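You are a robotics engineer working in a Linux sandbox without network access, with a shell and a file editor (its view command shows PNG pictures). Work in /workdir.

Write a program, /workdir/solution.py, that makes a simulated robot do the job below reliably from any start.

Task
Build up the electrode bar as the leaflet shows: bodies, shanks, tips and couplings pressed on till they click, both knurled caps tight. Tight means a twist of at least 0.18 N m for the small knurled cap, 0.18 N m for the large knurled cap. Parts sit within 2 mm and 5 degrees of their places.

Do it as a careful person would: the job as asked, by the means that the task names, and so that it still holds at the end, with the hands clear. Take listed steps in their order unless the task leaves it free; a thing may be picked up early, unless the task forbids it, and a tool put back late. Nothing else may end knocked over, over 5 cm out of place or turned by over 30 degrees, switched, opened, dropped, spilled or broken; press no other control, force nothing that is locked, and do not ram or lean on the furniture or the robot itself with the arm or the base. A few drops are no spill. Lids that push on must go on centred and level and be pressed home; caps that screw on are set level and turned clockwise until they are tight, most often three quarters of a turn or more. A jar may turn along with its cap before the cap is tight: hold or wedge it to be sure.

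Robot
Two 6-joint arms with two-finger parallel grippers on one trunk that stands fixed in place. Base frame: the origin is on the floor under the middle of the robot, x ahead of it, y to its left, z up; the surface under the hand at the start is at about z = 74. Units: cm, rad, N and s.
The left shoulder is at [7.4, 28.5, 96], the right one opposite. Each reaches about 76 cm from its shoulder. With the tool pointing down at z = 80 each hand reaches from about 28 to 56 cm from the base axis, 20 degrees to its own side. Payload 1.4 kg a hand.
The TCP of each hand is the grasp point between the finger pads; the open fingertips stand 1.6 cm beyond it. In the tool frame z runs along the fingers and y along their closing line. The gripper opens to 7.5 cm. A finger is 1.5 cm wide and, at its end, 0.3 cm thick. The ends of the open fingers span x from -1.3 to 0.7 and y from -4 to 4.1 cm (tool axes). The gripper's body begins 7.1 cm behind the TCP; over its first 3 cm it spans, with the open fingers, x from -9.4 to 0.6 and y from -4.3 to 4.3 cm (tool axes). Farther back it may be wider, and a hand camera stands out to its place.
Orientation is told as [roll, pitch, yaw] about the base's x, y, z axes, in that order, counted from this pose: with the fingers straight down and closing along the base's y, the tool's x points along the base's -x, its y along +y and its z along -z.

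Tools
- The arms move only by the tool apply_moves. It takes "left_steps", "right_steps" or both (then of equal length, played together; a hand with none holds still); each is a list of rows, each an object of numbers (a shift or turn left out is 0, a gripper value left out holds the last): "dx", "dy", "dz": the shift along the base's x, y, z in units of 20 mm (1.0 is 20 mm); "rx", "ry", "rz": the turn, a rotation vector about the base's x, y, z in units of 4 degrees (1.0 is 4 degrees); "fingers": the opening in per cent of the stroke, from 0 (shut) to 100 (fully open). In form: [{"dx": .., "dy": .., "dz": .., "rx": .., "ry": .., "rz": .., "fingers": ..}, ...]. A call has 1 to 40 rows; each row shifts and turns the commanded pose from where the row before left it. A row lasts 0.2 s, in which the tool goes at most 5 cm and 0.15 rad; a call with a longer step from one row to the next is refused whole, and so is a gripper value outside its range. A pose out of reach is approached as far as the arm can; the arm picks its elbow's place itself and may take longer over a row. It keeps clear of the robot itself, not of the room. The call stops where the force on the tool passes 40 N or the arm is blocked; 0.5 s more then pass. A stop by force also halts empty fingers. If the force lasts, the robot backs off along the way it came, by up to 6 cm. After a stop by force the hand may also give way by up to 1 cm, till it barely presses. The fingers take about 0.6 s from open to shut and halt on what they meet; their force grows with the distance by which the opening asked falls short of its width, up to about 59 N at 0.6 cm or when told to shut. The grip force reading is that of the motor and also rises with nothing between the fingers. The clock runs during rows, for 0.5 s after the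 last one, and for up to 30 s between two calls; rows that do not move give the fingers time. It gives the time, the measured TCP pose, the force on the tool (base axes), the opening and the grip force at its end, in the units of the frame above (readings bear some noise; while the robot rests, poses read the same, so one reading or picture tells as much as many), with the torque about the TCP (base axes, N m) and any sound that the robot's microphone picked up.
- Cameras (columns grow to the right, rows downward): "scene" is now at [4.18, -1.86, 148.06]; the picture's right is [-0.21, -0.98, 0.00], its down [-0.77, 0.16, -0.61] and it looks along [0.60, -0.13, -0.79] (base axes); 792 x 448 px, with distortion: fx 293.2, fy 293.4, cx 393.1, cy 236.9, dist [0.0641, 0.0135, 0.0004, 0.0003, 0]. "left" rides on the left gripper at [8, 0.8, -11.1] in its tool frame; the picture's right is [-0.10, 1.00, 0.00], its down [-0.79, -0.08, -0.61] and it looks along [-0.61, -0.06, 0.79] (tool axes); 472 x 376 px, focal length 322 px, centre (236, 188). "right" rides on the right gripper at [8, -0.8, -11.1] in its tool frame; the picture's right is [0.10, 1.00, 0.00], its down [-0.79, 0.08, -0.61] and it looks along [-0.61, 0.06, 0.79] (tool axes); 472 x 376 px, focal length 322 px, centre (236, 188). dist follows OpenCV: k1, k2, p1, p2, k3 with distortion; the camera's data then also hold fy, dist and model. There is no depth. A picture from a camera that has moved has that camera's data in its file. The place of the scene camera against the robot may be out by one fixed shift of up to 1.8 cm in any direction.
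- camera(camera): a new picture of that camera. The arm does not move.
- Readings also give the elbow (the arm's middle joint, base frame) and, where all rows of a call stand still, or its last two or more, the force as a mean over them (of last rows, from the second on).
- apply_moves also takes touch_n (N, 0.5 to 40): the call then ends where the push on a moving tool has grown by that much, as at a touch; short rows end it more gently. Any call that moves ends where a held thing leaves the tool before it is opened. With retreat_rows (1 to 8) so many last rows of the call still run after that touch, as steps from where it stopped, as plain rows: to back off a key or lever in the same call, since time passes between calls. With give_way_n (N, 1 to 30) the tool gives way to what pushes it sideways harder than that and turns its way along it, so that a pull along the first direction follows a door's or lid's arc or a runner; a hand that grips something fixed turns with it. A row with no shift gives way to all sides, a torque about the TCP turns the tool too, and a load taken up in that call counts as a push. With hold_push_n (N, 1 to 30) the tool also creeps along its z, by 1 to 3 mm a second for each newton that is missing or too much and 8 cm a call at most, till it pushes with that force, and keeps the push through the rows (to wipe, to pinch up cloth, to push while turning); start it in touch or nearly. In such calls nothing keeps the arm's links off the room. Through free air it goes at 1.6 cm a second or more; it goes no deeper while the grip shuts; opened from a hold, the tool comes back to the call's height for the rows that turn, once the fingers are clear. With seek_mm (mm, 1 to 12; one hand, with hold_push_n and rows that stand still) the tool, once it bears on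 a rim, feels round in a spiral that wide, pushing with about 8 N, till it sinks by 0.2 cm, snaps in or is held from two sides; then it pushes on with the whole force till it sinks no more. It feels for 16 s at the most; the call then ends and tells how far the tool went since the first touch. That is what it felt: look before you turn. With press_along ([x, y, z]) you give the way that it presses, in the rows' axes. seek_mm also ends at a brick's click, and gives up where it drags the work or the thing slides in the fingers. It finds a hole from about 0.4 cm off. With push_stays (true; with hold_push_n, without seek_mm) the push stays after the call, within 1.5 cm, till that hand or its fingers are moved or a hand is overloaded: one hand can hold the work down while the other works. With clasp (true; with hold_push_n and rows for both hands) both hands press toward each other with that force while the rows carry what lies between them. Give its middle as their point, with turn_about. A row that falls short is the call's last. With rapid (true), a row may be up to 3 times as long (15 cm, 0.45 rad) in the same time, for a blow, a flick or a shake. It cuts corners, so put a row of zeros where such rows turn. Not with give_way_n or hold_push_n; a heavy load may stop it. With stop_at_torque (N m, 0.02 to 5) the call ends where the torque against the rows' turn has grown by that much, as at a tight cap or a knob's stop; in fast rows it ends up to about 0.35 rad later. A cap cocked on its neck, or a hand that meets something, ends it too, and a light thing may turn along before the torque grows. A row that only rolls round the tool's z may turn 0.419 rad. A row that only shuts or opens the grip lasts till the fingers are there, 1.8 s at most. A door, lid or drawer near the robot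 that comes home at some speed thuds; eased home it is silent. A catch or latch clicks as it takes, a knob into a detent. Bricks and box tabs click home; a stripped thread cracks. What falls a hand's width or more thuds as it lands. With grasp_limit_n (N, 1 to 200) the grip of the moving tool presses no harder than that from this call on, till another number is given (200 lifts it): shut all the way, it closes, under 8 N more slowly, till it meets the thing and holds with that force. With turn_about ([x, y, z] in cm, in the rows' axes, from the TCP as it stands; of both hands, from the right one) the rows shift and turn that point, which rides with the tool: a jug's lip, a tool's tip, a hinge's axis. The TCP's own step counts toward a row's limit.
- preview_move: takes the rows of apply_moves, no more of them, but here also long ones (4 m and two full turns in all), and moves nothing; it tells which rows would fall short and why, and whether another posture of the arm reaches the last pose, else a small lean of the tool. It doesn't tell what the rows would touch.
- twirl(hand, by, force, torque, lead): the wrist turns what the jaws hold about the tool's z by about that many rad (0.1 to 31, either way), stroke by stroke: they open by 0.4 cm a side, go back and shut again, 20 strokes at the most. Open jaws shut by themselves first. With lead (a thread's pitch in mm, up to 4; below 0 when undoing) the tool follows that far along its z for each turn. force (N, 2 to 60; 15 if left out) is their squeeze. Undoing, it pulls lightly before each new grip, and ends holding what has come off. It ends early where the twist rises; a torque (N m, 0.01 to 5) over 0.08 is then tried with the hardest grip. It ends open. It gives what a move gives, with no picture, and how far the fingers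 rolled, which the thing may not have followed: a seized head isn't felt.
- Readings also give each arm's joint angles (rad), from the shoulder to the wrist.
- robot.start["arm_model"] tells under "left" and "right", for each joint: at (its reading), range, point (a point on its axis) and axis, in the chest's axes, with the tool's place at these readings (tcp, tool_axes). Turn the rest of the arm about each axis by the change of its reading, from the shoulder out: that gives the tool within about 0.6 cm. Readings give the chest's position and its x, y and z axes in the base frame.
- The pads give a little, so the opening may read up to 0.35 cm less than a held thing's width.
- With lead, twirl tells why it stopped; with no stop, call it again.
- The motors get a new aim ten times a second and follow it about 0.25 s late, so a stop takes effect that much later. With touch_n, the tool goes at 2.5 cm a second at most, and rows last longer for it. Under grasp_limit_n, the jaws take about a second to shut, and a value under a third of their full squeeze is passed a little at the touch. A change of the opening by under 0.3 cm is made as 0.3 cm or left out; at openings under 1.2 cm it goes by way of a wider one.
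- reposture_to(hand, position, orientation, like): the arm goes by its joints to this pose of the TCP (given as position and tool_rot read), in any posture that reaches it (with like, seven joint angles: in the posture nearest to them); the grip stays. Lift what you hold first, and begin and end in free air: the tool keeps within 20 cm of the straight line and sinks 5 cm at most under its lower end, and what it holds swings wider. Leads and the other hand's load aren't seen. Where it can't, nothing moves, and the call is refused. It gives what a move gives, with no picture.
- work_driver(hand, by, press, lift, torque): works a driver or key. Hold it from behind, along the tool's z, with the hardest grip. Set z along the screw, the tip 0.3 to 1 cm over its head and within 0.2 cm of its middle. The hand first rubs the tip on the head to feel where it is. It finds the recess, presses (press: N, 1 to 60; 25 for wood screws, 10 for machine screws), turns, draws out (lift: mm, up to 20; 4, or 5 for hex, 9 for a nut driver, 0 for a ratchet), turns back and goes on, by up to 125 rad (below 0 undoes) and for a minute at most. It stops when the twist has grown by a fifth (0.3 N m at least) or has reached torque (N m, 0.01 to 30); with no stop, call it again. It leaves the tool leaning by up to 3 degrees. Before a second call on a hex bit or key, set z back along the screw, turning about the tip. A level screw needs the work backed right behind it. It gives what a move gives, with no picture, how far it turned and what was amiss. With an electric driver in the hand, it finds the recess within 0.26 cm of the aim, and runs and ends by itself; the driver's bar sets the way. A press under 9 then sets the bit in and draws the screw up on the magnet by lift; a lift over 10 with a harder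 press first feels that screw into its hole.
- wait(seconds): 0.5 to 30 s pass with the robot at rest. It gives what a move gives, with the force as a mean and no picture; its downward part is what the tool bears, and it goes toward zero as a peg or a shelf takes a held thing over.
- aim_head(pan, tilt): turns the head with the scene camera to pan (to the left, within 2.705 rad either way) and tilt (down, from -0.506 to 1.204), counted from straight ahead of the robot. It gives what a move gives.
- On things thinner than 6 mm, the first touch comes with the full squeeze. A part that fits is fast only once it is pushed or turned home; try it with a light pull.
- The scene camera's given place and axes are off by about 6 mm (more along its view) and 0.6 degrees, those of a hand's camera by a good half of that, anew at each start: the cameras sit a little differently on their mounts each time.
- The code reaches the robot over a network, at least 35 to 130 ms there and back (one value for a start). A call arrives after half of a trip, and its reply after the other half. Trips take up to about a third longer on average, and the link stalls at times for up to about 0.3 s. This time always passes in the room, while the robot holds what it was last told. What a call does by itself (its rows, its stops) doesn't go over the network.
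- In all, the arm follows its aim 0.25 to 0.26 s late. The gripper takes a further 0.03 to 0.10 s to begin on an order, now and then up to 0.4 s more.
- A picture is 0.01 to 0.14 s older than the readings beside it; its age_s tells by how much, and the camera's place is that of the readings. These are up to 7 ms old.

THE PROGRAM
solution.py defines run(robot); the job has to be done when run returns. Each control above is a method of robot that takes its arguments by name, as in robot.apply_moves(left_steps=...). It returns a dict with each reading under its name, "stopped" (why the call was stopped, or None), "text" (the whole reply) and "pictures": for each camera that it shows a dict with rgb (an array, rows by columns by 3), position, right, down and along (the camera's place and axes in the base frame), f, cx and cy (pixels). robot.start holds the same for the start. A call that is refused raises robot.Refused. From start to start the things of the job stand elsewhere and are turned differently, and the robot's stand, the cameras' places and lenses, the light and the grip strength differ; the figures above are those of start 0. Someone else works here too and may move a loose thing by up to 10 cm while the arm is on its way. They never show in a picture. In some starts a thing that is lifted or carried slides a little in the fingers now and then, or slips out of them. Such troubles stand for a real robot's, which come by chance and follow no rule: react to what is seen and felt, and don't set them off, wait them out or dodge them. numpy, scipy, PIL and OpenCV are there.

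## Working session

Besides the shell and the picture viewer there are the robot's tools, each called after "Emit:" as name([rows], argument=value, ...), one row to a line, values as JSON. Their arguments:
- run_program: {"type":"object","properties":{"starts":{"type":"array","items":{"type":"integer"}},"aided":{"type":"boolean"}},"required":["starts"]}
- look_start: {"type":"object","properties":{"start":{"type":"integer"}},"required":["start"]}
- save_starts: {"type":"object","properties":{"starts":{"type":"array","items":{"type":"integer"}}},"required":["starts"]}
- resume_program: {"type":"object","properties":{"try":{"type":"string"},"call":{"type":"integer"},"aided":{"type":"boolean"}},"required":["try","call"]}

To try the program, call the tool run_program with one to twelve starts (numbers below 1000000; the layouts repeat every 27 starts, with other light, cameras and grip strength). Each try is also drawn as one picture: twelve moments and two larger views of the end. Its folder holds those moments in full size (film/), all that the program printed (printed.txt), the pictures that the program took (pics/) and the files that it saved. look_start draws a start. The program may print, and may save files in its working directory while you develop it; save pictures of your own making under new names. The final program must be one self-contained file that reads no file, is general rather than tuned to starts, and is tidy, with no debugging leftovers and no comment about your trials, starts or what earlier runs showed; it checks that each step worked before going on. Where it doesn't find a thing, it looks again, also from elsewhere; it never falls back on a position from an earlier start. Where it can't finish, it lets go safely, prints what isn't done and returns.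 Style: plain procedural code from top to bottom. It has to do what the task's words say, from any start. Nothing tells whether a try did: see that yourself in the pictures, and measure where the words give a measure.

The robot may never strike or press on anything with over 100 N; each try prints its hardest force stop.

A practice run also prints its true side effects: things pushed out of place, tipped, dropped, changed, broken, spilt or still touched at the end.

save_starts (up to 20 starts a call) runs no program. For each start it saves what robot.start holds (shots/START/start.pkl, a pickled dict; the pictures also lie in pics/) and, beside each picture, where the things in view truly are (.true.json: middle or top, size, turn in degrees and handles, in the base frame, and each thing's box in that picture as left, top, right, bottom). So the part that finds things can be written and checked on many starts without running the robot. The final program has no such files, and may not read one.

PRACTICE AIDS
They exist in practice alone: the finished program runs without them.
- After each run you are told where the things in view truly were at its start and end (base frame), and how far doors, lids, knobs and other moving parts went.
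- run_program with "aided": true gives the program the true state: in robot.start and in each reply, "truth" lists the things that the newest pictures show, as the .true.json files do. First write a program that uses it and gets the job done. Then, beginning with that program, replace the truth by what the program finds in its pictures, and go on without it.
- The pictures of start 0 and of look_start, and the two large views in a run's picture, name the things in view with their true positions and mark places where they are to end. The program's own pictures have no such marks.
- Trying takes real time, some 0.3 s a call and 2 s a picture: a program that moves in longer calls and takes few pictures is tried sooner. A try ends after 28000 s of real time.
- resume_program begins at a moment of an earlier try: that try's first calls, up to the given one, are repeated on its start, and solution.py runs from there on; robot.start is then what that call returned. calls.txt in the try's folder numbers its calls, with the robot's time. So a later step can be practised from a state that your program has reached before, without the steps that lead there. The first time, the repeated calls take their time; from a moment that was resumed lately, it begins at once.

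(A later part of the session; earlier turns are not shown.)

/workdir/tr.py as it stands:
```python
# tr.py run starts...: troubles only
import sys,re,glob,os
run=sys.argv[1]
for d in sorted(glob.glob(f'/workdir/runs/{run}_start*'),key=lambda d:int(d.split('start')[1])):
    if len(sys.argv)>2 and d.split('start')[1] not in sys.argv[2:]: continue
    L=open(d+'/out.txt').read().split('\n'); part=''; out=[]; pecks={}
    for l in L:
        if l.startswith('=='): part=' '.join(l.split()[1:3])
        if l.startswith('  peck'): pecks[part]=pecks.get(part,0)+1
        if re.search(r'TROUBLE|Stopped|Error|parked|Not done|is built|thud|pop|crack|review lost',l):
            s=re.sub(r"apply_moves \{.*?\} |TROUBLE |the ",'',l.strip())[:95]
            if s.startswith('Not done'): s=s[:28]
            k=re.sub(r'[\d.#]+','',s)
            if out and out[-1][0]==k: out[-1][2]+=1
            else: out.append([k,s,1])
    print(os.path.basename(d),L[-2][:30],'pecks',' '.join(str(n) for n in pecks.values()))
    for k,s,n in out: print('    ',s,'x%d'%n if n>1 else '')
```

Emit:
run_program(starts=[200,201,202,203,204,205,206,207,208,212,214,185], aided=true)

```text
start 200: the program ran to its end; ended at 1659 s after 1022 calls; force stops 0; side effects: none; picture: runs/054_start200/film.png
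truly, at the start (base frame, cm): long water tube middle [44.5, 17.8, 78.5], turned -87.0 degrees; short water tube middle [50.5, 18.1, 77.5], turned -87.0 degrees; small insulating bush middle [35.3, 17.4, 75.4], turned -140.0 degrees; small ceramic pin middle [61.2, -13.3, 76.1], turned 168.0 degrees; large insulating bush middle [39.2, 4.6, 75.4], turned 94.0 degrees; large ceramic pin middle [32.9, -40.0, 76.1], turned 89.0 degrees; long copper shank middle [35.0, -2.1, 75.1], turned 104.0 degrees; domed welding tip middle [55.9, -3.6, 75.1], turned 167.0 degrees; short copper shank middle [58.1, 3.2, 75.1], turned -127.0 degrees; domed welding tip middle [33.9, 13.0, 75.1], turned -68.0 degrees; small electrode body middle [36.3, -26.1, 75.3], turned -101.0 degrees; small knurled cap middle [52.7, -52.5, 75.4], turned 65.0 degrees; large electrode body middle [55.8, -11.3, 75.7], turned 100.0 degrees; large knurled cap middle [40.0, -39.0, 75.4], turned -162.0 degrees; blue water coupling middle [45.6, 26.1, 75.0], turned -101.0 degrees; red water coupling middle [40.1, -11.3, 75.0], turned -33.0 degrees
truly, at the end (base frame, cm): long copper shank middle [48.0, -1.8, 80.4], turned 70.0 degrees; domed welding tip middle [48.0, -1.8, 84.3], turned 158.0 degrees; short copper shank middle [48.0, -20.2, 79.4], turned -59.0 degrees; domed welding tip middle [48.0, -20.2, 82.3], turned 132.0 degrees; small electrode body middle [48.0, -7.8, 78.8], turned -178.0 degrees; small knurled cap middle [48.0, -7.8, 81.7], turned -95.0 degrees; large electrode body middle [48.0, -14.2, 78.8], turned -102.0 degrees; large knurled cap middle [48.0, -14.2, 81.7], turned 14.0 degrees; blue water coupling middle [48.0, 2.7, 79.2], turned 69.0 degrees; red water coupling middle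 [48.0, -24.8, 79.2], turned -113.0 degrees; white stem holder middle [54.0, -39.0, 75.3], turned -90.0 degrees

start 201: the program ran to its end; ended at 1667 s after 1017 calls; force stops 0; side effects: none; picture: runs/054_start201/film.png
truly, at the start (base frame, cm): long water tube middle [47.9, 25.6, 78.5], turned -128.0 degrees; short water tube middle [52.7, 21.9, 77.5], turned -128.0 degrees; small insulating bush middle [33.6, -5.3, 75.4], turned 1.0 degrees; small ceramic pin middle [61.6, -17.0, 76.1], turned 63.0 degrees; large insulating bush middle [57.2, 6.5, 75.4], turned -163.0 degrees; large ceramic pin middle [56.7, -16.8, 76.1], turned 77.0 degrees; long copper shank middle [34.3, 24.2, 75.1], turned -95.0 degrees; domed welding tip middle [49.2, 35.9, 75.1], turned -170.0 degrees; short copper shank middle [65.5, 26.0, 75.1], turned -87.0 degrees; domed welding tip middle [35.9, 4.1, 75.1], turned -96.0 degrees; small electrode body middle [39.0, -24.0, 75.3], turned 12.0 degrees; small knurled cap middle [33.5, -17.8, 75.4], turned -146.0 degrees; large electrode body middle [31.8, -26.4, 75.7], turned 42.0 degrees; large knurled cap middle [57.3, -7.4, 75.4], turned -114.0 degrees; blue water coupling middle [41.9, -0.8, 75.1], turned -140.0 degrees; red water coupling middle [37.7, -9.4, 75.0], turned -21.0 degrees
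truly, at the end (base frame, cm): large ceramic pin middle [48.0, -9.2, 82.5], turned -68.0 degrees; long copper shank middle [48.0, 3.2, 80.4], turned 149.0 degrees; domed welding tip middle [48.0, -15.2, 82.4], turned -146.0 degrees; short copper shank middle [48.0, -15.2, 79.4], turned 143.0 degrees; domed welding tip middle [48.0, 3.2, 84.3], turned -46.0 degrees; small electrode body middle [48.0, -2.8, 78.8], turned 101.0 degrees; small knurled cap middle [48.0, -2.8, 81.7], turned -163.0 degrees; large electrode body middle [48.0, -9.2, 78.8], turned 165.0 degrees; large knurled cap middle [48.0, -9.2, 81.7], turned -159.0 degrees; blue water coupling middle [48.0, 7.8, 79.2], turned 147.0 degrees; red water coupling middle [48.0, -19.8, 79.2], turned -102.0 degrees; white stem holder middle [54.0, -34.0, 75.3], turned -90.0 degrees

start 202: the program ran to its end; ended at 1619 s after 964 calls; force stops 0; side effects: none; picture: runs/054_start202/film.png
truly, at the start (base frame, cm): long water tube middle [45.0, 29.8, 78.5], turned -90.0 degrees; short water tube middle [51.0, 29.8, 77.5], turned -90.0 degrees; small insulating bush middle [46.6, 17.7, 75.4], turned -102.0 degrees; small ceramic pin middle [57.5, -10.0, 76.1], turned 170.0 degrees; large insulating bush middle [32.6, 10.2, 75.4], turned -113.0 degrees; large ceramic pin middle [38.5, -31.3, 76.1], turned 152.0 degrees; long copper shank middle [31.3, 20.3, 75.1], turned -93.0 degrees; domed welding tip middle [39.1, -4.9, 75.1], turned 124.0 degrees; short copper shank middle [39.1, 13.8, 75.1], turned 35.0 degrees; domed welding tip middle [62.8, 17.5, 75.1], turned 35.0 degrees; small electrode body middle [62.1, -8.8, 75.3], turned -10.0 degrees; small knurled cap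 middle [60.8, -2.2, 75.4], turned -66.0 degrees; large electrode body middle [60.2, -19.4, 75.7], turned -47.0 degrees; large knurled cap middle [37.2, -18.5, 75.4], turned 69.0 degrees; blue water coupling middle [47.8, 34.9, 75.0], turned -180.0 degrees; red water coupling middle [39.6, 5.0, 75.0], turned -21.0 degrees
truly, at the end (base frame, cm): small ceramic pin middle [48.0, 2.2, 82.5], turned 48.0 degrees; large ceramic pin middle [48.0, -4.3, 82.5], turned -11.0 degrees; long copper shank middle [48.0, 8.2, 80.4], turned 160.0 degrees; domed welding tip middle [48.0, -10.2, 82.3], turned 114.0 degrees; short copper shank middle [48.0, -10.2, 79.4], turned -90.0 degrees; domed welding tip middle [48.0, 8.2, 84.3], turned 74.0 degrees; small electrode body middle [48.0, 2.2, 78.8], turned 49.0 degrees; small knurled cap middle [48.0, 2.2, 81.7], turned -118.0 degrees; large electrode body middle [48.0, -4.2, 78.8], turned 145.0 degrees; large knurled cap middle [48.0, -4.2, 81.7], turned 162.0 degrees; blue water coupling middle [48.0, 12.8, 79.2], turned 104.0 degrees; red water coupling middle [48.0, -14.8, 79.2], turned -92.0 degrees; black shank holder middle [51.0, 27.0, 75.4], turned -90.0 degrees

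start 203: the program ran to its end; ended at 1709 s after 992 calls; force stops 0; side effects: none; picture: runs/054_start203/film.png
truly, at the start (base frame, cm): long water tube middle [50.0, 19.8, 78.5], turned -90.0 degrees; short water tube middle [56.0, 19.8, 77.5], turned -90.0 degrees; small insulating bush middle [50.3, -31.6, 75.4], turned 37.0 degrees; small ceramic pin middle [49.8, -17.7, 76.9], turned -77.0 degrees; large insulating bush middle [54.4, 8.9, 75.4], turned -119.0 degrees; large ceramic pin middle [42.1, -32.3, 76.1], turned 36.0 degrees; long copper shank middle [64.2, 28.2, 75.1], turned -48.0 degrees; domed welding tip middle [41.9, -3.0, 75.1], turned -156.0 degrees; short copper shank middle [44.8, 12.7, 75.1], turned 88.0 degrees; domed welding tip middle [40.0, 12.9, 75.1], turned -74.0 degrees; small electrode body middle [48.8, -39.8, 75.3], turned 164.0 degrees; small knurled cap middle [37.4, -39.3, 75.4], turned 32.0 degrees; large electrode body middle [65.2, -12.6, 75.7], turned -159.0 degrees; large knurled cap middle [41.6, -15.6, 75.4], turned -171.0 degrees; blue water coupling middle [47.1, -7.3, 75.1], turned -127.0 degrees; red water coupling middle [61.4, 5.2, 75.0], turned 63.0 degrees
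truly, at the end (base frame, cm): small ceramic pin middle [53.0, -7.8, 82.5], turned -79.0 degrees; large ceramic pin middle [53.0, -14.2, 82.5], turned -50.0 degrees; long copper shank middle [53.0, -1.8, 80.4], turned 132.0 degrees; domed welding tip middle [53.0, -1.8, 84.3], turned -176.0 degrees; short copper shank middle [53.0, -20.2, 79.4], turned -94.0 degrees; domed welding tip middle [53.0, -20.2, 82.3], turned -112.0 degrees; small electrode body middle [53.0, -7.8, 78.8], turned 131.0 degrees; small knurled cap middle [53.0, -7.8, 81.7], turned -33.0 degrees; large electrode body middle [53.0, -14.2, 78.8], turned 151.0 degrees; large knurled cap middle [53.0, -14.2, 81.7], turned -21.0 degrees; blue water coupling middle [53.0, 2.8, 79.3], turned 139.0 degrees; red water coupling middle [53.0, -24.9, 79.2], turned -97.0 degrees

start 204: the program ran to its end; ended at 1781 s after 1060 calls; force stops 0; side effects: none; picture: runs/054_start204/film.png
truly, at the start (base frame, cm): small insulating bush middle [44.2, -2.2, 75.4], turned -28.0 degrees; small ceramic pin middle [60.4, -13.8, 76.1], turned -108.0 degrees; large insulating bush middle [43.0, -37.1, 75.4], turned -163.0 degrees; large ceramic pin middle [67.1, -5.1, 76.1], turned 26.0 degrees; long copper shank middle [61.8, 6.7, 75.1], turned -22.0 degrees; domed welding tip middle [48.7, 35.4, 75.1], turned -162.0 degrees; short copper shank middle [66.5, 15.8, 75.1], turned -29.0 degrees; domed welding tip middle [54.7, 35.5, 75.1], turned 42.0 degrees; small electrode body middle [42.3, -18.4, 75.3], turned -64.0 degrees; small knurled cap middle [40.6, -8.6, 75.4], turned -94.0 degrees; large electrode body middle [49.3, -25.8, 75.7], turned 142.0 degrees; large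 knurled cap middle [70.1, -28.5, 75.4], turned -3.0 degrees; blue water coupling middle [39.3, 24.6, 75.0], turned -134.0 degrees; red water coupling middle [35.6, 10.0, 75.0], turned 16.0 degrees; black shank holder middle [56.6, 25.1, 75.4], turned -90.0 degrees; white stem holder middle [59.0, -29.0, 75.3], turned -90.0 degrees
truly, at the end (base frame, cm): small ceramic pin middle [53.0, 2.2, 82.5], turned -109.0 degrees; large ceramic pin middle [53.0, -4.3, 82.5], turned -30.0 degrees; long copper shank middle [53.0, 8.2, 80.4], turned 64.0 degrees; domed welding tip middle [53.0, 8.2, 84.3], turned 169.0 degrees; short copper shank middle [53.0, -10.2, 79.4], turned -64.0 degrees; domed welding tip middle [53.0, -10.2, 82.4], turned 36.0 degrees; small electrode body middle [53.0, 2.2, 78.8], turned 94.0 degrees; small knurled cap middle [53.0, 2.2, 81.7], turned -68.0 degrees; large electrode body middle [53.0, -4.2, 78.8], turned 168.0 degrees; large knurled cap middle [53.0, -4.2, 81.7], turned -66.0 degrees; blue water coupling middle [53.0, 12.8, 79.2], turned 125.0 degrees; red water coupling middle [53.0, -14.8, 79.2], turned -90.0 degrees

start 205: the program ran to its end; ended at 1610 s after 981 calls; force stops 0; side effects: none; picture: runs/054_start205/film.png
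truly, at the start (base frame, cm): long water tube middle [45.8, 9.4, 78.5], turned -89.0 degrees; short water tube middle [51.8, 9.5, 77.5], turned -89.0 degrees; small insulating bush middle [36.9, -43.2, 75.4], turned 126.0 degrees; small ceramic pin middle [40.3, -46.1, 76.1], turned 165.0 degrees; large insulating bush middle [30.7, -11.7, 75.4], turned 159.0 degrees; large ceramic pin middle [58.5, -33.2, 76.1], turned 131.0 degrees; long copper shank middle [59.3, -10.6, 75.1], turned 133.0 degrees; domed welding tip middle [35.5, 2.7, 75.1], turned 135.0 degrees; short copper shank middle [48.5, -2.2, 75.1], turned 10.0 degrees; domed welding tip middle [57.4, -22.2, 75.1], turned -16.0 degrees; small electrode body middle [42.5, -41.3, 75.3], turned 34.0 degrees; small knurled cap middle [35.9, -9.7, 75.4], turned 76.0 degrees; large electrode body middle [35.8, -26.6, 75.7], turned 100.0 degrees; large knurled cap middle [43.9, -65.9, 75.4], turned 139.0 degrees; blue water coupling middle [66.5, 3.8, 75.0], turned -175.0 degrees; red water coupling middle [55.5, 16.4, 75.0], turned -121.0 degrees
truly, at the end (base frame, cm): large ceramic pin middle [48.0, -24.2, 82.5], turned -27.0 degrees; long copper shank middle [48.0, -11.8, 80.4], turned 131.0 degrees; domed welding tip middle [48.0, -30.2, 82.3], turned 106.0 degrees; short copper shank middle [48.0, -30.2, 79.4], turned -122.0 degrees; domed welding tip middle [48.0, -11.8, 84.3], turned -164.0 degrees; small electrode body middle [48.0, -17.8, 78.8], turned 123.0 degrees; small knurled cap middle [48.0, -17.8, 81.7], turned 89.0 degrees; large electrode body middle [48.0, -24.2, 78.8], turned -131.0 degrees; large knurled cap middle [48.0, -24.2, 81.7], turned -6.0 degrees; blue water coupling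 middle [48.0, -7.2, 79.2], turned 152.0 degrees; red water coupling middle [48.0, -34.8, 79.2], turned -157.0 degrees; white stem holder middle [54.0, -49.0, 75.3], turned -90.0 degrees

start 206: the program ran to its end; ended at 1930 s after 1225 calls; force stops 0; side effects: none; picture: runs/054_start206/film.png
truly, at the start (base frame, cm): long water tube middle [48.4, 27.9, 78.5], turned -91.0 degrees; short water tube middle [54.4, 27.8, 77.5], turned -91.0 degrees; small insulating bush middle [56.2, 3.7, 75.4], turned 105.0 degrees; small ceramic pin middle [36.7, -19.3, 76.1], turned 176.0 degrees; large insulating bush middle [31.9, -22.5, 75.4], turned 119.0 degrees; large ceramic pin middle [35.0, -32.8, 76.1], turned -125.0 degrees; long copper shank middle [55.9, -6.8, 75.1], turned -35.0 degrees; domed welding tip middle [60.9, -4.9, 75.1], turned -72.0 degrees; short copper shank middle [39.5, -5.2, 75.1], turned -160.0 degrees; domed welding tip middle [59.8, -15.5, 75.1], turned 163.0 degrees; small electrode body middle [36.1, -6.1, 75.3], turned -50.0 degrees; small knurled cap middle [34.4, -14.5, 75.4], turned -172.0 degrees; large electrode body middle [40.2, -34.6, 75.7], turned -91.0 degrees; large knurled cap middle [45.7, -19.3, 75.4], turned 117.0 degrees; blue water coupling middle [31.8, 18.2, 75.0], turned 90.0 degrees; red water coupling middle [61.3, 9.4, 75.0], turned -147.0 degrees
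truly, at the end (base frame, cm): small ceramic pin middle [48.0, 2.2, 82.5], turned 51.0 degrees; large ceramic pin middle [48.0, -4.2, 82.5], turned 33.0 degrees; long copper shank middle [48.0, 8.2, 80.4], turned 55.0 degrees; domed welding tip middle [48.0, 8.2, 84.3], turned -90.0 degrees; short copper shank middle [48.0, -10.2, 79.4], turned 45.0 degrees; domed welding tip middle [48.0, -10.2, 82.3], turned -176.0 degrees; small electrode body middle [48.0, 2.2, 78.8], turned 114.0 degrees; small knurled cap middle [48.0, 2.2, 81.7], turned 86.0 degrees; large electrode body middle [48.0, -4.2, 78.8], turned 160.0 degrees; large knurled cap middle [48.0, -4.2, 81.7], turned -52.0 degrees; blue water coupling middle [48.0, 12.8, 79.2], turned 92.0 degrees; red water coupling middle [48.0, -14.8, 79.2], turned -82.0 degrees

start 207: the program ran to its end; ended at 1765 s after 1062 calls; force stops 1, the hardest at 40 N; side effects: none; picture: runs/054_start207/film.png
truly, at the start (base frame, cm): long water tube middle [41.2, 33.9, 78.5], turned -69.0 degrees; short water tube middle [46.8, 36.0, 77.5], turned -69.0 degrees; small insulating bush middle [34.4, -7.8, 75.4], turned 37.0 degrees; small ceramic pin middle [54.2, -32.2, 76.1], turned -5.0 degrees; large insulating bush middle [39.2, -5.0, 75.4], turned -136.0 degrees; large ceramic pin middle [36.4, -21.5, 76.1], turned 140.0 degrees; long copper shank middle [56.3, 15.4, 75.1], turned -90.0 degrees; domed welding tip middle [38.5, 8.6, 75.1], turned 42.0 degrees; short copper shank middle [37.4, 30.6, 75.1], turned 88.0 degrees; domed welding tip middle [32.7, 20.4, 75.1], turned -68.0 degrees; small electrode body middle [42.3, 1.9, 75.5], turned 116.0 degrees; small knurled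 cap middle [60.1, -3.0, 75.4], turned 118.0 degrees; large electrode body middle [44.0, -25.2, 75.7], turned -168.0 degrees; large knurled cap middle [62.4, 4.3, 75.4], turned -180.0 degrees; blue water coupling middle [52.1, 22.4, 75.0], turned -23.0 degrees; red water coupling middle [57.8, 30.5, 75.0], turned -47.0 degrees
truly, at the end (base frame, cm): large ceramic pin middle [48.0, 0.8, 82.5], turned 160.0 degrees; long copper shank middle [48.0, 13.2, 80.4], turned 83.0 degrees; domed welding tip middle [48.0, 13.2, 84.3], turned -150.0 degrees; short copper shank middle [48.0, -5.2, 79.4], turned -150.0 degrees; domed welding tip middle [48.0, -5.2, 82.3], turned 155.0 degrees; small electrode body middle [48.0, 7.2, 78.8], turned -126.0 degrees; small knurled cap middle [48.0, 7.2, 81.7], turned 90.0 degrees; large electrode body middle [48.0, 0.8, 78.8], turned -94.0 degrees; large knurled cap middle [48.0, 0.8, 81.7], turned -133.0 degrees; blue water coupling middle [48.0, 17.8, 79.2], turned 66.0 degrees; red water coupling middle [48.0, -9.8, 79.2], turned -172.0 degrees; black shank holder middle [47.7, 33.4, 75.4], turned -69.0 degrees

start 208: the program ran to its end; ended at 1734 s after 1059 calls; force stops 0; side effects: none; picture: runs/054_start208/film.png
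truly, at the start (base frame, cm): long water tube middle [44.4, 34.9, 78.5], turned -99.0 degrees; short water tube middle [50.3, 34.0, 77.5], turned -99.0 degrees; small insulating bush middle [45.3, 18.7, 75.4], turned 132.0 degrees; small ceramic pin middle [41.0, -32.3, 76.1], turned 155.0 degrees; large insulating bush middle [62.6, -7.2, 75.4], turned -160.0 degrees; large ceramic pin middle [62.9, -13.8, 76.1], turned 25.0 degrees; long copper shank middle [56.8, 13.6, 75.1], turned 44.0 degrees; domed welding tip middle [61.0, 8.2, 75.1], turned 110.0 degrees; short copper shank middle [59.5, 36.4, 75.1], turned 123.0 degrees; domed welding tip middle [35.9, 6.0, 75.1], turned -107.0 degrees; small electrode body middle [60.9, 1.9, 75.3], turned 50.0 degrees; small knurled cap middle [33.4, 10.4, 75.4], turned -88.0 degrees; large electrode body middle [54.4, -20.2, 75.7], turned 78.0 degrees; large knurled cap middle [33.0, -16.2, 75.4], turned 126.0 degrees; blue water coupling middle [64.8, 20.1, 75.0], turned 70.0 degrees; red water coupling middle [40.3, 36.9, 75.0], turned -117.0 degrees
truly, at the end (base frame, cm): large ceramic pin middle [48.0, -4.2, 82.5], turned 16.0 degrees; long copper shank middle [48.0, 8.2, 80.4], turned 63.0 degrees; domed welding tip middle [48.0, -10.2, 82.4], turned 101.0 degrees; short copper shank middle [48.0, -10.2, 79.4], turned -95.0 degrees; domed welding tip middle [48.0, 8.2, 84.3], turned -97.0 degrees; small electrode body middle [48.0, 2.2, 78.8], turned 59.0 degrees; small knurled cap middle [48.0, 2.2, 81.7], turned 65.0 degrees; large electrode body middle [48.0, -4.2, 78.8], turned -148.0 degrees; large knurled cap middle [48.0, -4.2, 81.7], turned -118.0 degrees; blue water coupling middle [48.0, 12.8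, 79.2], turned 168.0 degrees; red water coupling middle [48.0, -14.8, 79.2], turned -44.0 degrees; black shank holder middle [49.8, 31.2, 75.4], turned -99.0 degrees

start 212: the program ran to its end; ended at 2100 s after 1190 calls; force stops 0; side effects: none; picture: runs/054_start212/film.png
truly, at the start (base frame, cm): long water tube middle [44.2, 37.0, 78.5], turned -89.0 degrees; short water tube middle [50.2, 37.1, 77.5], turned -89.0 degrees; small insulating bush middle [32.4, 30.4, 75.4], turned -87.0 degrees; small ceramic pin middle [66.2, -31.0, 76.1], turned -146.0 degrees; large insulating bush middle [38.9, -11.6, 75.4], turned -53.0 degrees; large ceramic pin middle [47.8, -9.1, 74.9], turned 1.0 degrees; long copper shank middle [60.6, 19.5, 75.1], turned 63.0 degrees; domed welding tip middle [43.7, 46.7, 75.1], turned 149.0 degrees; domed welding tip middle [37.9, 25.4, 75.1], turned 99.0 degrees; small electrode body middle [35.9, 3.5, 75.3], turned -71.0 degrees; small knurled cap middle [33.5, -12.6, 75.4], turned -168.0 degrees; large electrode body middle [54.0, -6.2, 75.9], turned -69.0 degrees; large knurled cap middle [43.2, -17.9, 75.4], turned 92.0 degrees; blue water coupling middle [46.2, 26.9, 75.0], turned -25.0 degrees; red water coupling middle [55.6, 17.2, 75.0], turned 149.0 degrees; black shank holder middle [50.2, 34.3, 75.4], turned -89.0 degrees
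truly, at the end (base frame, cm): large ceramic pin middle [48.0, 5.8, 82.5], turned 138.0 degrees; long copper shank middle [48.0, 18.2, 80.4], turned 105.0 degrees; domed welding tip middle [48.0, -0.2, 82.3], turned 50.0 degrees; short copper shank middle [48.0, -0.2, 79.4], turned -65.0 degrees; domed welding tip middle [48.0, 18.1, 84.4], turned -105.0 degrees; small electrode body middle [48.0, 12.2, 78.8], turned 92.0 degrees; small knurled cap middle [48.0, 12.2, 81.7], turned -141.0 degrees; large electrode body middle [48.0, 5.8, 78.8], turned -127.0 degrees; large knurled cap middle [48.0, 5.8, 81.7], turned 145.0 degrees; blue water coupling middle [48.0, 22.8, 79.2], turned 91.0 degrees; red water coupling middle [48.0, -4.8, 79.2], turned 177.0 degrees; black shank holder middle [50.2, 34.3, 75.4], turned -89.0 degrees

start 214: the program ran to its end; ended at 1803 s after 1074 calls; force stops 1, the hardest at 40 N; side effects: none; picture: runs/054_start214/film.png
truly, at the start (base frame, cm): long water tube middle [45.0, 29.8, 78.5], turned -90.0 degrees; small insulating bush middle [37.5, 0.6, 75.4], turned -143.0 degrees; small ceramic pin middle [51.0, -42.4, 76.1], turned 162.0 degrees; large insulating bush middle [38.7, 9.0, 75.4], turned 1.0 degrees; large ceramic pin middle [72.1, -35.1, 76.1], turned -108.0 degrees; long copper shank middle [58.8, 11.0, 75.1], turned -29.0 degrees; domed welding tip middle [35.2, -6.8, 75.1], turned 48.0 degrees; short copper shank middle [55.6, 33.8, 75.1], turned -177.0 degrees; domed welding tip middle [60.1, -6.8, 75.1], turned 15.0 degrees; small electrode body middle [59.4, -17.7, 75.3], turned -33.0 degrees; small knurled cap middle [61.4, -12.3, 75.4], turned 78.0 degrees; large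 electrode body middle [41.9, -20.2, 75.7], turned -83.0 degrees; large knurled cap middle [42.4, -29.9, 75.4], turned -177.0 degrees; red water coupling middle [57.7, 16.3, 75.0], turned -62.0 degrees; black shank holder middle [51.0, 27.0, 75.4], turned -90.0 degrees; white stem holder middle [54.0, -29.0, 75.3], turned -90.0 degrees
truly, at the end (base frame, cm): large ceramic pin middle [48.0, -4.2, 82.5], turned -102.0 degrees; long copper shank middle [48.0, 8.2, 80.4], turned 116.0 degrees; domed welding tip middle [48.0, -10.2, 82.4], turned 56.0 degrees; short copper shank middle [48.0, -10.2, 79.4], turned 4.0 degrees; domed welding tip middle [48.0, 8.2, 84.3], turned 7.0 degrees; small electrode body middle [48.0, 2.2, 78.8], turned 172.0 degrees; small knurled cap middle [48.0, 2.2, 81.7], turned 84.0 degrees; large electrode body middle [48.0, -4.2, 78.8], turned -139.0 degrees; large knurled cap middle [48.0, -4.2, 81.7], turned -75.0 degrees; blue water coupling middle [48.0, 12.8, 79.2], turned 78.0 degrees; red water coupling middle [48.0, -14.8, 79.2], turned -56.0 degrees; black shank holder middle [51.0, 27.0, 75.4], turned -90.0 degrees

start 185: the program ran to its end; ended at 4418 s after 2919 calls; force stops 0; side effects: none; picture: runs/054_start185/film.png
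truly, at the start (base frame, cm): long water tube middle [44.2, 37.0, 78.5], turned -89.0 degrees; short water tube middle [50.2, 37.1, 77.5], turned -89.0 degrees; small insulating bush middle [32.4, 30.4, 75.4], turned -87.0 degrees; large insulating bush middle [38.9, -11.6, 75.4], turned -53.0 degrees; large ceramic pin middle [47.8, -9.1, 74.9], turned 1.0 degrees; long copper shank middle [60.6, 19.5, 75.1], turned 63.0 degrees; domed welding tip middle [43.7, 46.7, 75.1], turned 149.0 degrees; short copper shank middle [63.4, 44.8, 75.1], turned -72.0 degrees; domed welding tip middle [37.9, 25.5, 75.1], turned 99.0 degrees; small electrode body middle [35.9, 3.5, 75.3], turned -71.0 degrees; small knurled cap middle [33.5, -12.6, 75.4], turned -168.0 degrees; large electrode body middle [54.0, -6.1, 75.9], turned -69.0 degrees; blue water coupling middle [46.2, 26.9, 75.0], turned -24.0 degrees; red water coupling middle [55.6, 17.2, 75.0], turned 149.0 degrees; black shank holder middle [50.2, 34.3, 75.4], turned -89.0 degrees; white stem holder middle [53.4, -16.2, 75.3], turned -83.0 degrees
truly, at the end (base frame, cm): large ceramic pin middle [48.0, 5.8, 82.5], turned -130.0 degrees; long copper shank middle [48.0, 18.2, 80.4], turned 117.0 degrees; domed welding tip middle [43.7, 46.7, 75.1], turned 149.0 degrees; short copper shank middle [48.0, -0.2, 79.4], turned -39.0 degrees; domed welding tip middle [39.4, -9.4, 75.2], turned -104.0 degrees; small electrode body middle [48.0, 12.2, 78.8], turned 91.0 degrees; small knurled cap middle [48.0, 12.2, 81.7], turned 177.0 degrees; large electrode body middle [48.0, 5.8, 78.8], turned -127.0 degrees; large knurled cap middle [48.0, 5.8, 81.7], turned 27.0 degrees; blue water coupling middle [46.2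, 26.9, 75.0], turned -24.0 degrees; red water coupling middle [55.6, 17.2, 75.0], turned 149.0 degrees; black shank holder middle [50.2, 34.3, 75.4], turned -89.0 degrees
```

```bash
cd /workdir; python3 tr.py 054; awk '/== first tip/,/== end/' runs/054_start185/out.txt | grep -v "held\|peck" | cut -c1-150 | head -60
```

```text
054_start185 real 3406 cpu 176 MB 273 pecks 1 3 2 1 1 1 2 2 2 2 3 2 186
     there is no way to bring large pin to its place 303 x2
     stopped in row 11 (left hand): held thing left tool; commanded pose is now measured one 861 
     first tip doesn't go in 1208 x5
     first tip sits another way in fingers 2479 
     first tip doesn't go in 2796 
     first tip is nowhere to be seen 2917 
     Stopped: first tip is nowhere to be seen 
     Not done: first tip, second  
054_start200 real 1215 cpu 49 MB 228 pecks 10 6 3 1 1 1 2 2 2 2 4 4 2 2 2 2
     large body didn't click 234 
     The electrode bar is built. 
054_start201 real 1182 cpu 54 MB 304 pecks 1 4 1 5 1 1 2 2 2 2 2 2 2 3 2 2
     The electrode bar is built. 
054_start202 real 1153 cpu 53 MB 235 pecks 1 2 1 2 1 1 2 2 2 2 7 4 2 2 4 2
     The electrode bar is built. 
054_start203 real 1208 cpu 59 MB 243 pecks 1 1 3 5 1 1 2 2 2 2 4 3 2 2 2 2
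     review lost large body T[3.99 7.02 -0.03 t90/90] #141 
     The electrode bar is built. 
054_start204 real 1295 cpu 58 MB 238 pecks 1 7 1 2 1 3 2 2 2 2 3 3 2 2 2 2
     blue coupling didn't click 987 
     The electrode bar is built. 
054_start205 real 1179 cpu 64 MB 234 pecks 2 4 1 1 1 1 2 2 2 2 2 4 2 3 3 3
     small body isn't between fingers 97 
     The electrode bar is built. 
054_start206 real 1442 cpu 63 MB 239 pecks 1 1 2 23 1 1 2 2 2 6 3 7 2 2 9 2
     stopped in row 5 (right hand): held thing left tool; commanded pose is now measured one 154 
     The electrode bar is built. 
054_start207 real 1366 cpu 82 MB 238 pecks 1 2 2 1 1 1 3 2 2 2 2 3 2 3 2 2
     small cap isn't between fingers 350 
     small cap isn't down in its place 361 
     small cap isn't between fingers 373 
     The electrode bar is built. 
054_start208 real 1281 cpu 69 MB 251 pecks 1 3 3 6 3 1 2 2 2 3 3 7 2 4 2 2
     The electrode bar is built. 
054_start212 real 1584 cpu 130 MB 241 pecks 1 1 2 1 1 6 2 2 2 2 2 11 2 2 2 5
     there is no way to bring large pin to its place 297 x2
     fingers didn't close on large pin 346 
     The electrode bar is built. 
054_start214 real 1320 cpu 68 MB 267 pecks 2 1 4 2 1 1 2 2 2 2 3 3 6 3 2 2
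     there is no way to bring short shank to its place 739 
     !! #901 t=1518.7 ['heard: pop'] 
     The electrode bar is built. 
== first tip t 1487.4
  examine (37.8 25.8 75.1) fit 1.00 seen 1.00 lead 1.00 T[-0.08 0.28 0.05 t0/0] #851
  plan 0.4 l s0 l1.5 c0.0 yaw-45 -> l s0 l1.5 c0.4 yaw60 
  take 1.00 1.00 (0.07 0.06 0.16) T[-0.01 0.34 0.20 t0/0] #855
  #858 shut 1.94 err (-0.11 -0.05 -0.00) 0.4deg gap 1.86
  plan 0.4 l sinf l0.0 c0.0 yaw-95 -> l sinf l0.0 c0.4 yaw60 
  resync l 0 (0.12 -0.05 0.01) (-0.27 0.11 0.19) bend 105 862
  resync l 1 (-0.26 0.04 -0.22) (-0.00 -0.03 -0.10) bend 75 865
  resync l 2 (-0.25 -0.06 -0.17) (0.03 0.12 0.19) bend 88 868
  examine (35.2 21.5 75.2) fit 0.87 seen 1.00 lead 1.00 T[-0.04 -0.09 0.06 t0/180] #870
  plan 0.4 l s0 l1.5 c0.0 yaw-120 -> l s0 l1.5 c0.4 yaw-120 
  take 0.87 0.93 (0.04 0.34 0.51) T[0.01 0.25 0.57 t0/180] #874
  #880 shut 1.94 err (0.03 -0.08 -0.01) 0.2deg gap 1.86
  plan 0.4 l sinf l0.0 c0.0 yaw-30 -> l sinf l0.0 c0.4 yaw-120 
  seat (0.03 -0.03 -0.05) (-0.03 -0.16)
  TROUBLE the first tip doesn't go in 1208
  plan 0.4 l sinf l0.0 c1.0 yaw99 -> l sinf l0.0 c0.4 yaw-50 
  seat (-0.04 -0.01 -0.03) (0.02 -0.18)
  TROUBLE the first tip doesn't go in 1522
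  #1530 down err (0.17 0.06 0.34) 0.4deg gap 1.82
  examine (39.4 -8.91 75.1) fit 0.81 seen 1.00 lead 1.00 T[-0.07 0.39 0.04 t0/180] #1538
  plan 0.7 l s0 l1.5 c0.0 yaw59 -> l s0 l1.5 c0.7 yaw10 
  take 1.00 0.94 (-0.08 -0.21 0.58) T[-0.15 0.17 0.62 t0/180] #1543
  #1549 shut 1.94 err (-0.01 -0.00 -0.02) 0.2deg gap 1.86
  plan 0.7 l sinf l0.0 c0.1 yaw-161 -> l sinf l0.0 c0.7 yaw10 
  seat (0.02 -0.02 0.12) (0.18 -0.03)
  TROUBLE the first tip doesn't go in 1836
  plan 1.4 l sinf l0.0 c1.0 yaw90 -> l sinf l0.0 c1.4 yaw90 
  seat (0.06 -0.03 0.02) (-0.08 0.05)
  TROUBLE the first tip doesn't go in 2129
  #2139 down err (0.09 0.09 0.37) 0.4deg gap 1.82
  examine (39.5 -8.82 75.1) fit 0.96 seen 1.00 lead 1.00 T[-0.04 0.38 0.04 t0/180] #2146
  plan 1.4 l s30 l1.5 c0.3 yaw-96 -> l s30 l1.5 c1.2 yaw-90 
  take 0.85 0.66 (-0.19 -0.03 0.63) T[-0.23 0.35 0.67 t0/180] #2151
  #2157 shut 1.94 err (0.08 -0.05 0.06) 0.3deg gap 1.86
  plan 1.2 l sinf l0.0 c0.3 yaw-126 -> l sinf l0.0 c1.2 yaw-90 
  seat (-0.02 -0.01 0.07) (-0.01 -0.12)
  TROUBLE the first tip doesn't go in 2473
  plan 1.7 l sinf l0.0 c1.0 yaw-19 -> l sinf l0.0 c1.7 yaw-0 
  seat (-0.03 -0.02 0.06) (-0.08 -0.13)
  TROUBLE the first tip sits another way in the fingers 2479
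  plan 3.1 l sinf l0.0 c2.2 yaw43 -> l sinf l0.0 c3.1 yaw-30 
  seat (0.05 -0.09 -0.24) (-0.15 -0.23)
  TROUBLE the first tip doesn't go in 2796
  #2804 down err (0.14 -0.03 0.24) 0.4deg gap 1.82
  examine (39.1 -9.02 75.1) fit 0.45 seen 1.00 lead 1.00 T[-0.26 0.38 -0.06 t0/158] #2811
  examine (39.0 -8.96 75.0) fit 0.58 seen 1.00 lead 0.08 T[-0.42 0.44 -0.23 t90/158] #2814
  examine (39.0 -8.97 75.0) fit 0.45 seen 1.00 lead 0.01 T[-0.40 0.43 -0.23 t90/158] #2817
  examine (39.3 -9.32 75.0) fit 0.56 seen 1.00 lead 0.19 T[-0.12 0.08 -0.23 t90/158] #2823
  examine (39.3 -9.29 75.0) fit 0.47 seen 1.00 lead 0.01 T[-0.14 0.11 -0.23 t90/158] #2826
  examine (57.0 17.6 75.0) fit 0.05 seen 0.53 lead 0.02 T[13.30 -29.12 -0.13 t90/0] #2860
  TROUBLE the first tip is nowhere to be seen 2917
Stopped: the first tip is nowhere to be seen
Not done: first tip, second tip, blue coupling, red coupling
== end t 4417.9 clicks 4
```

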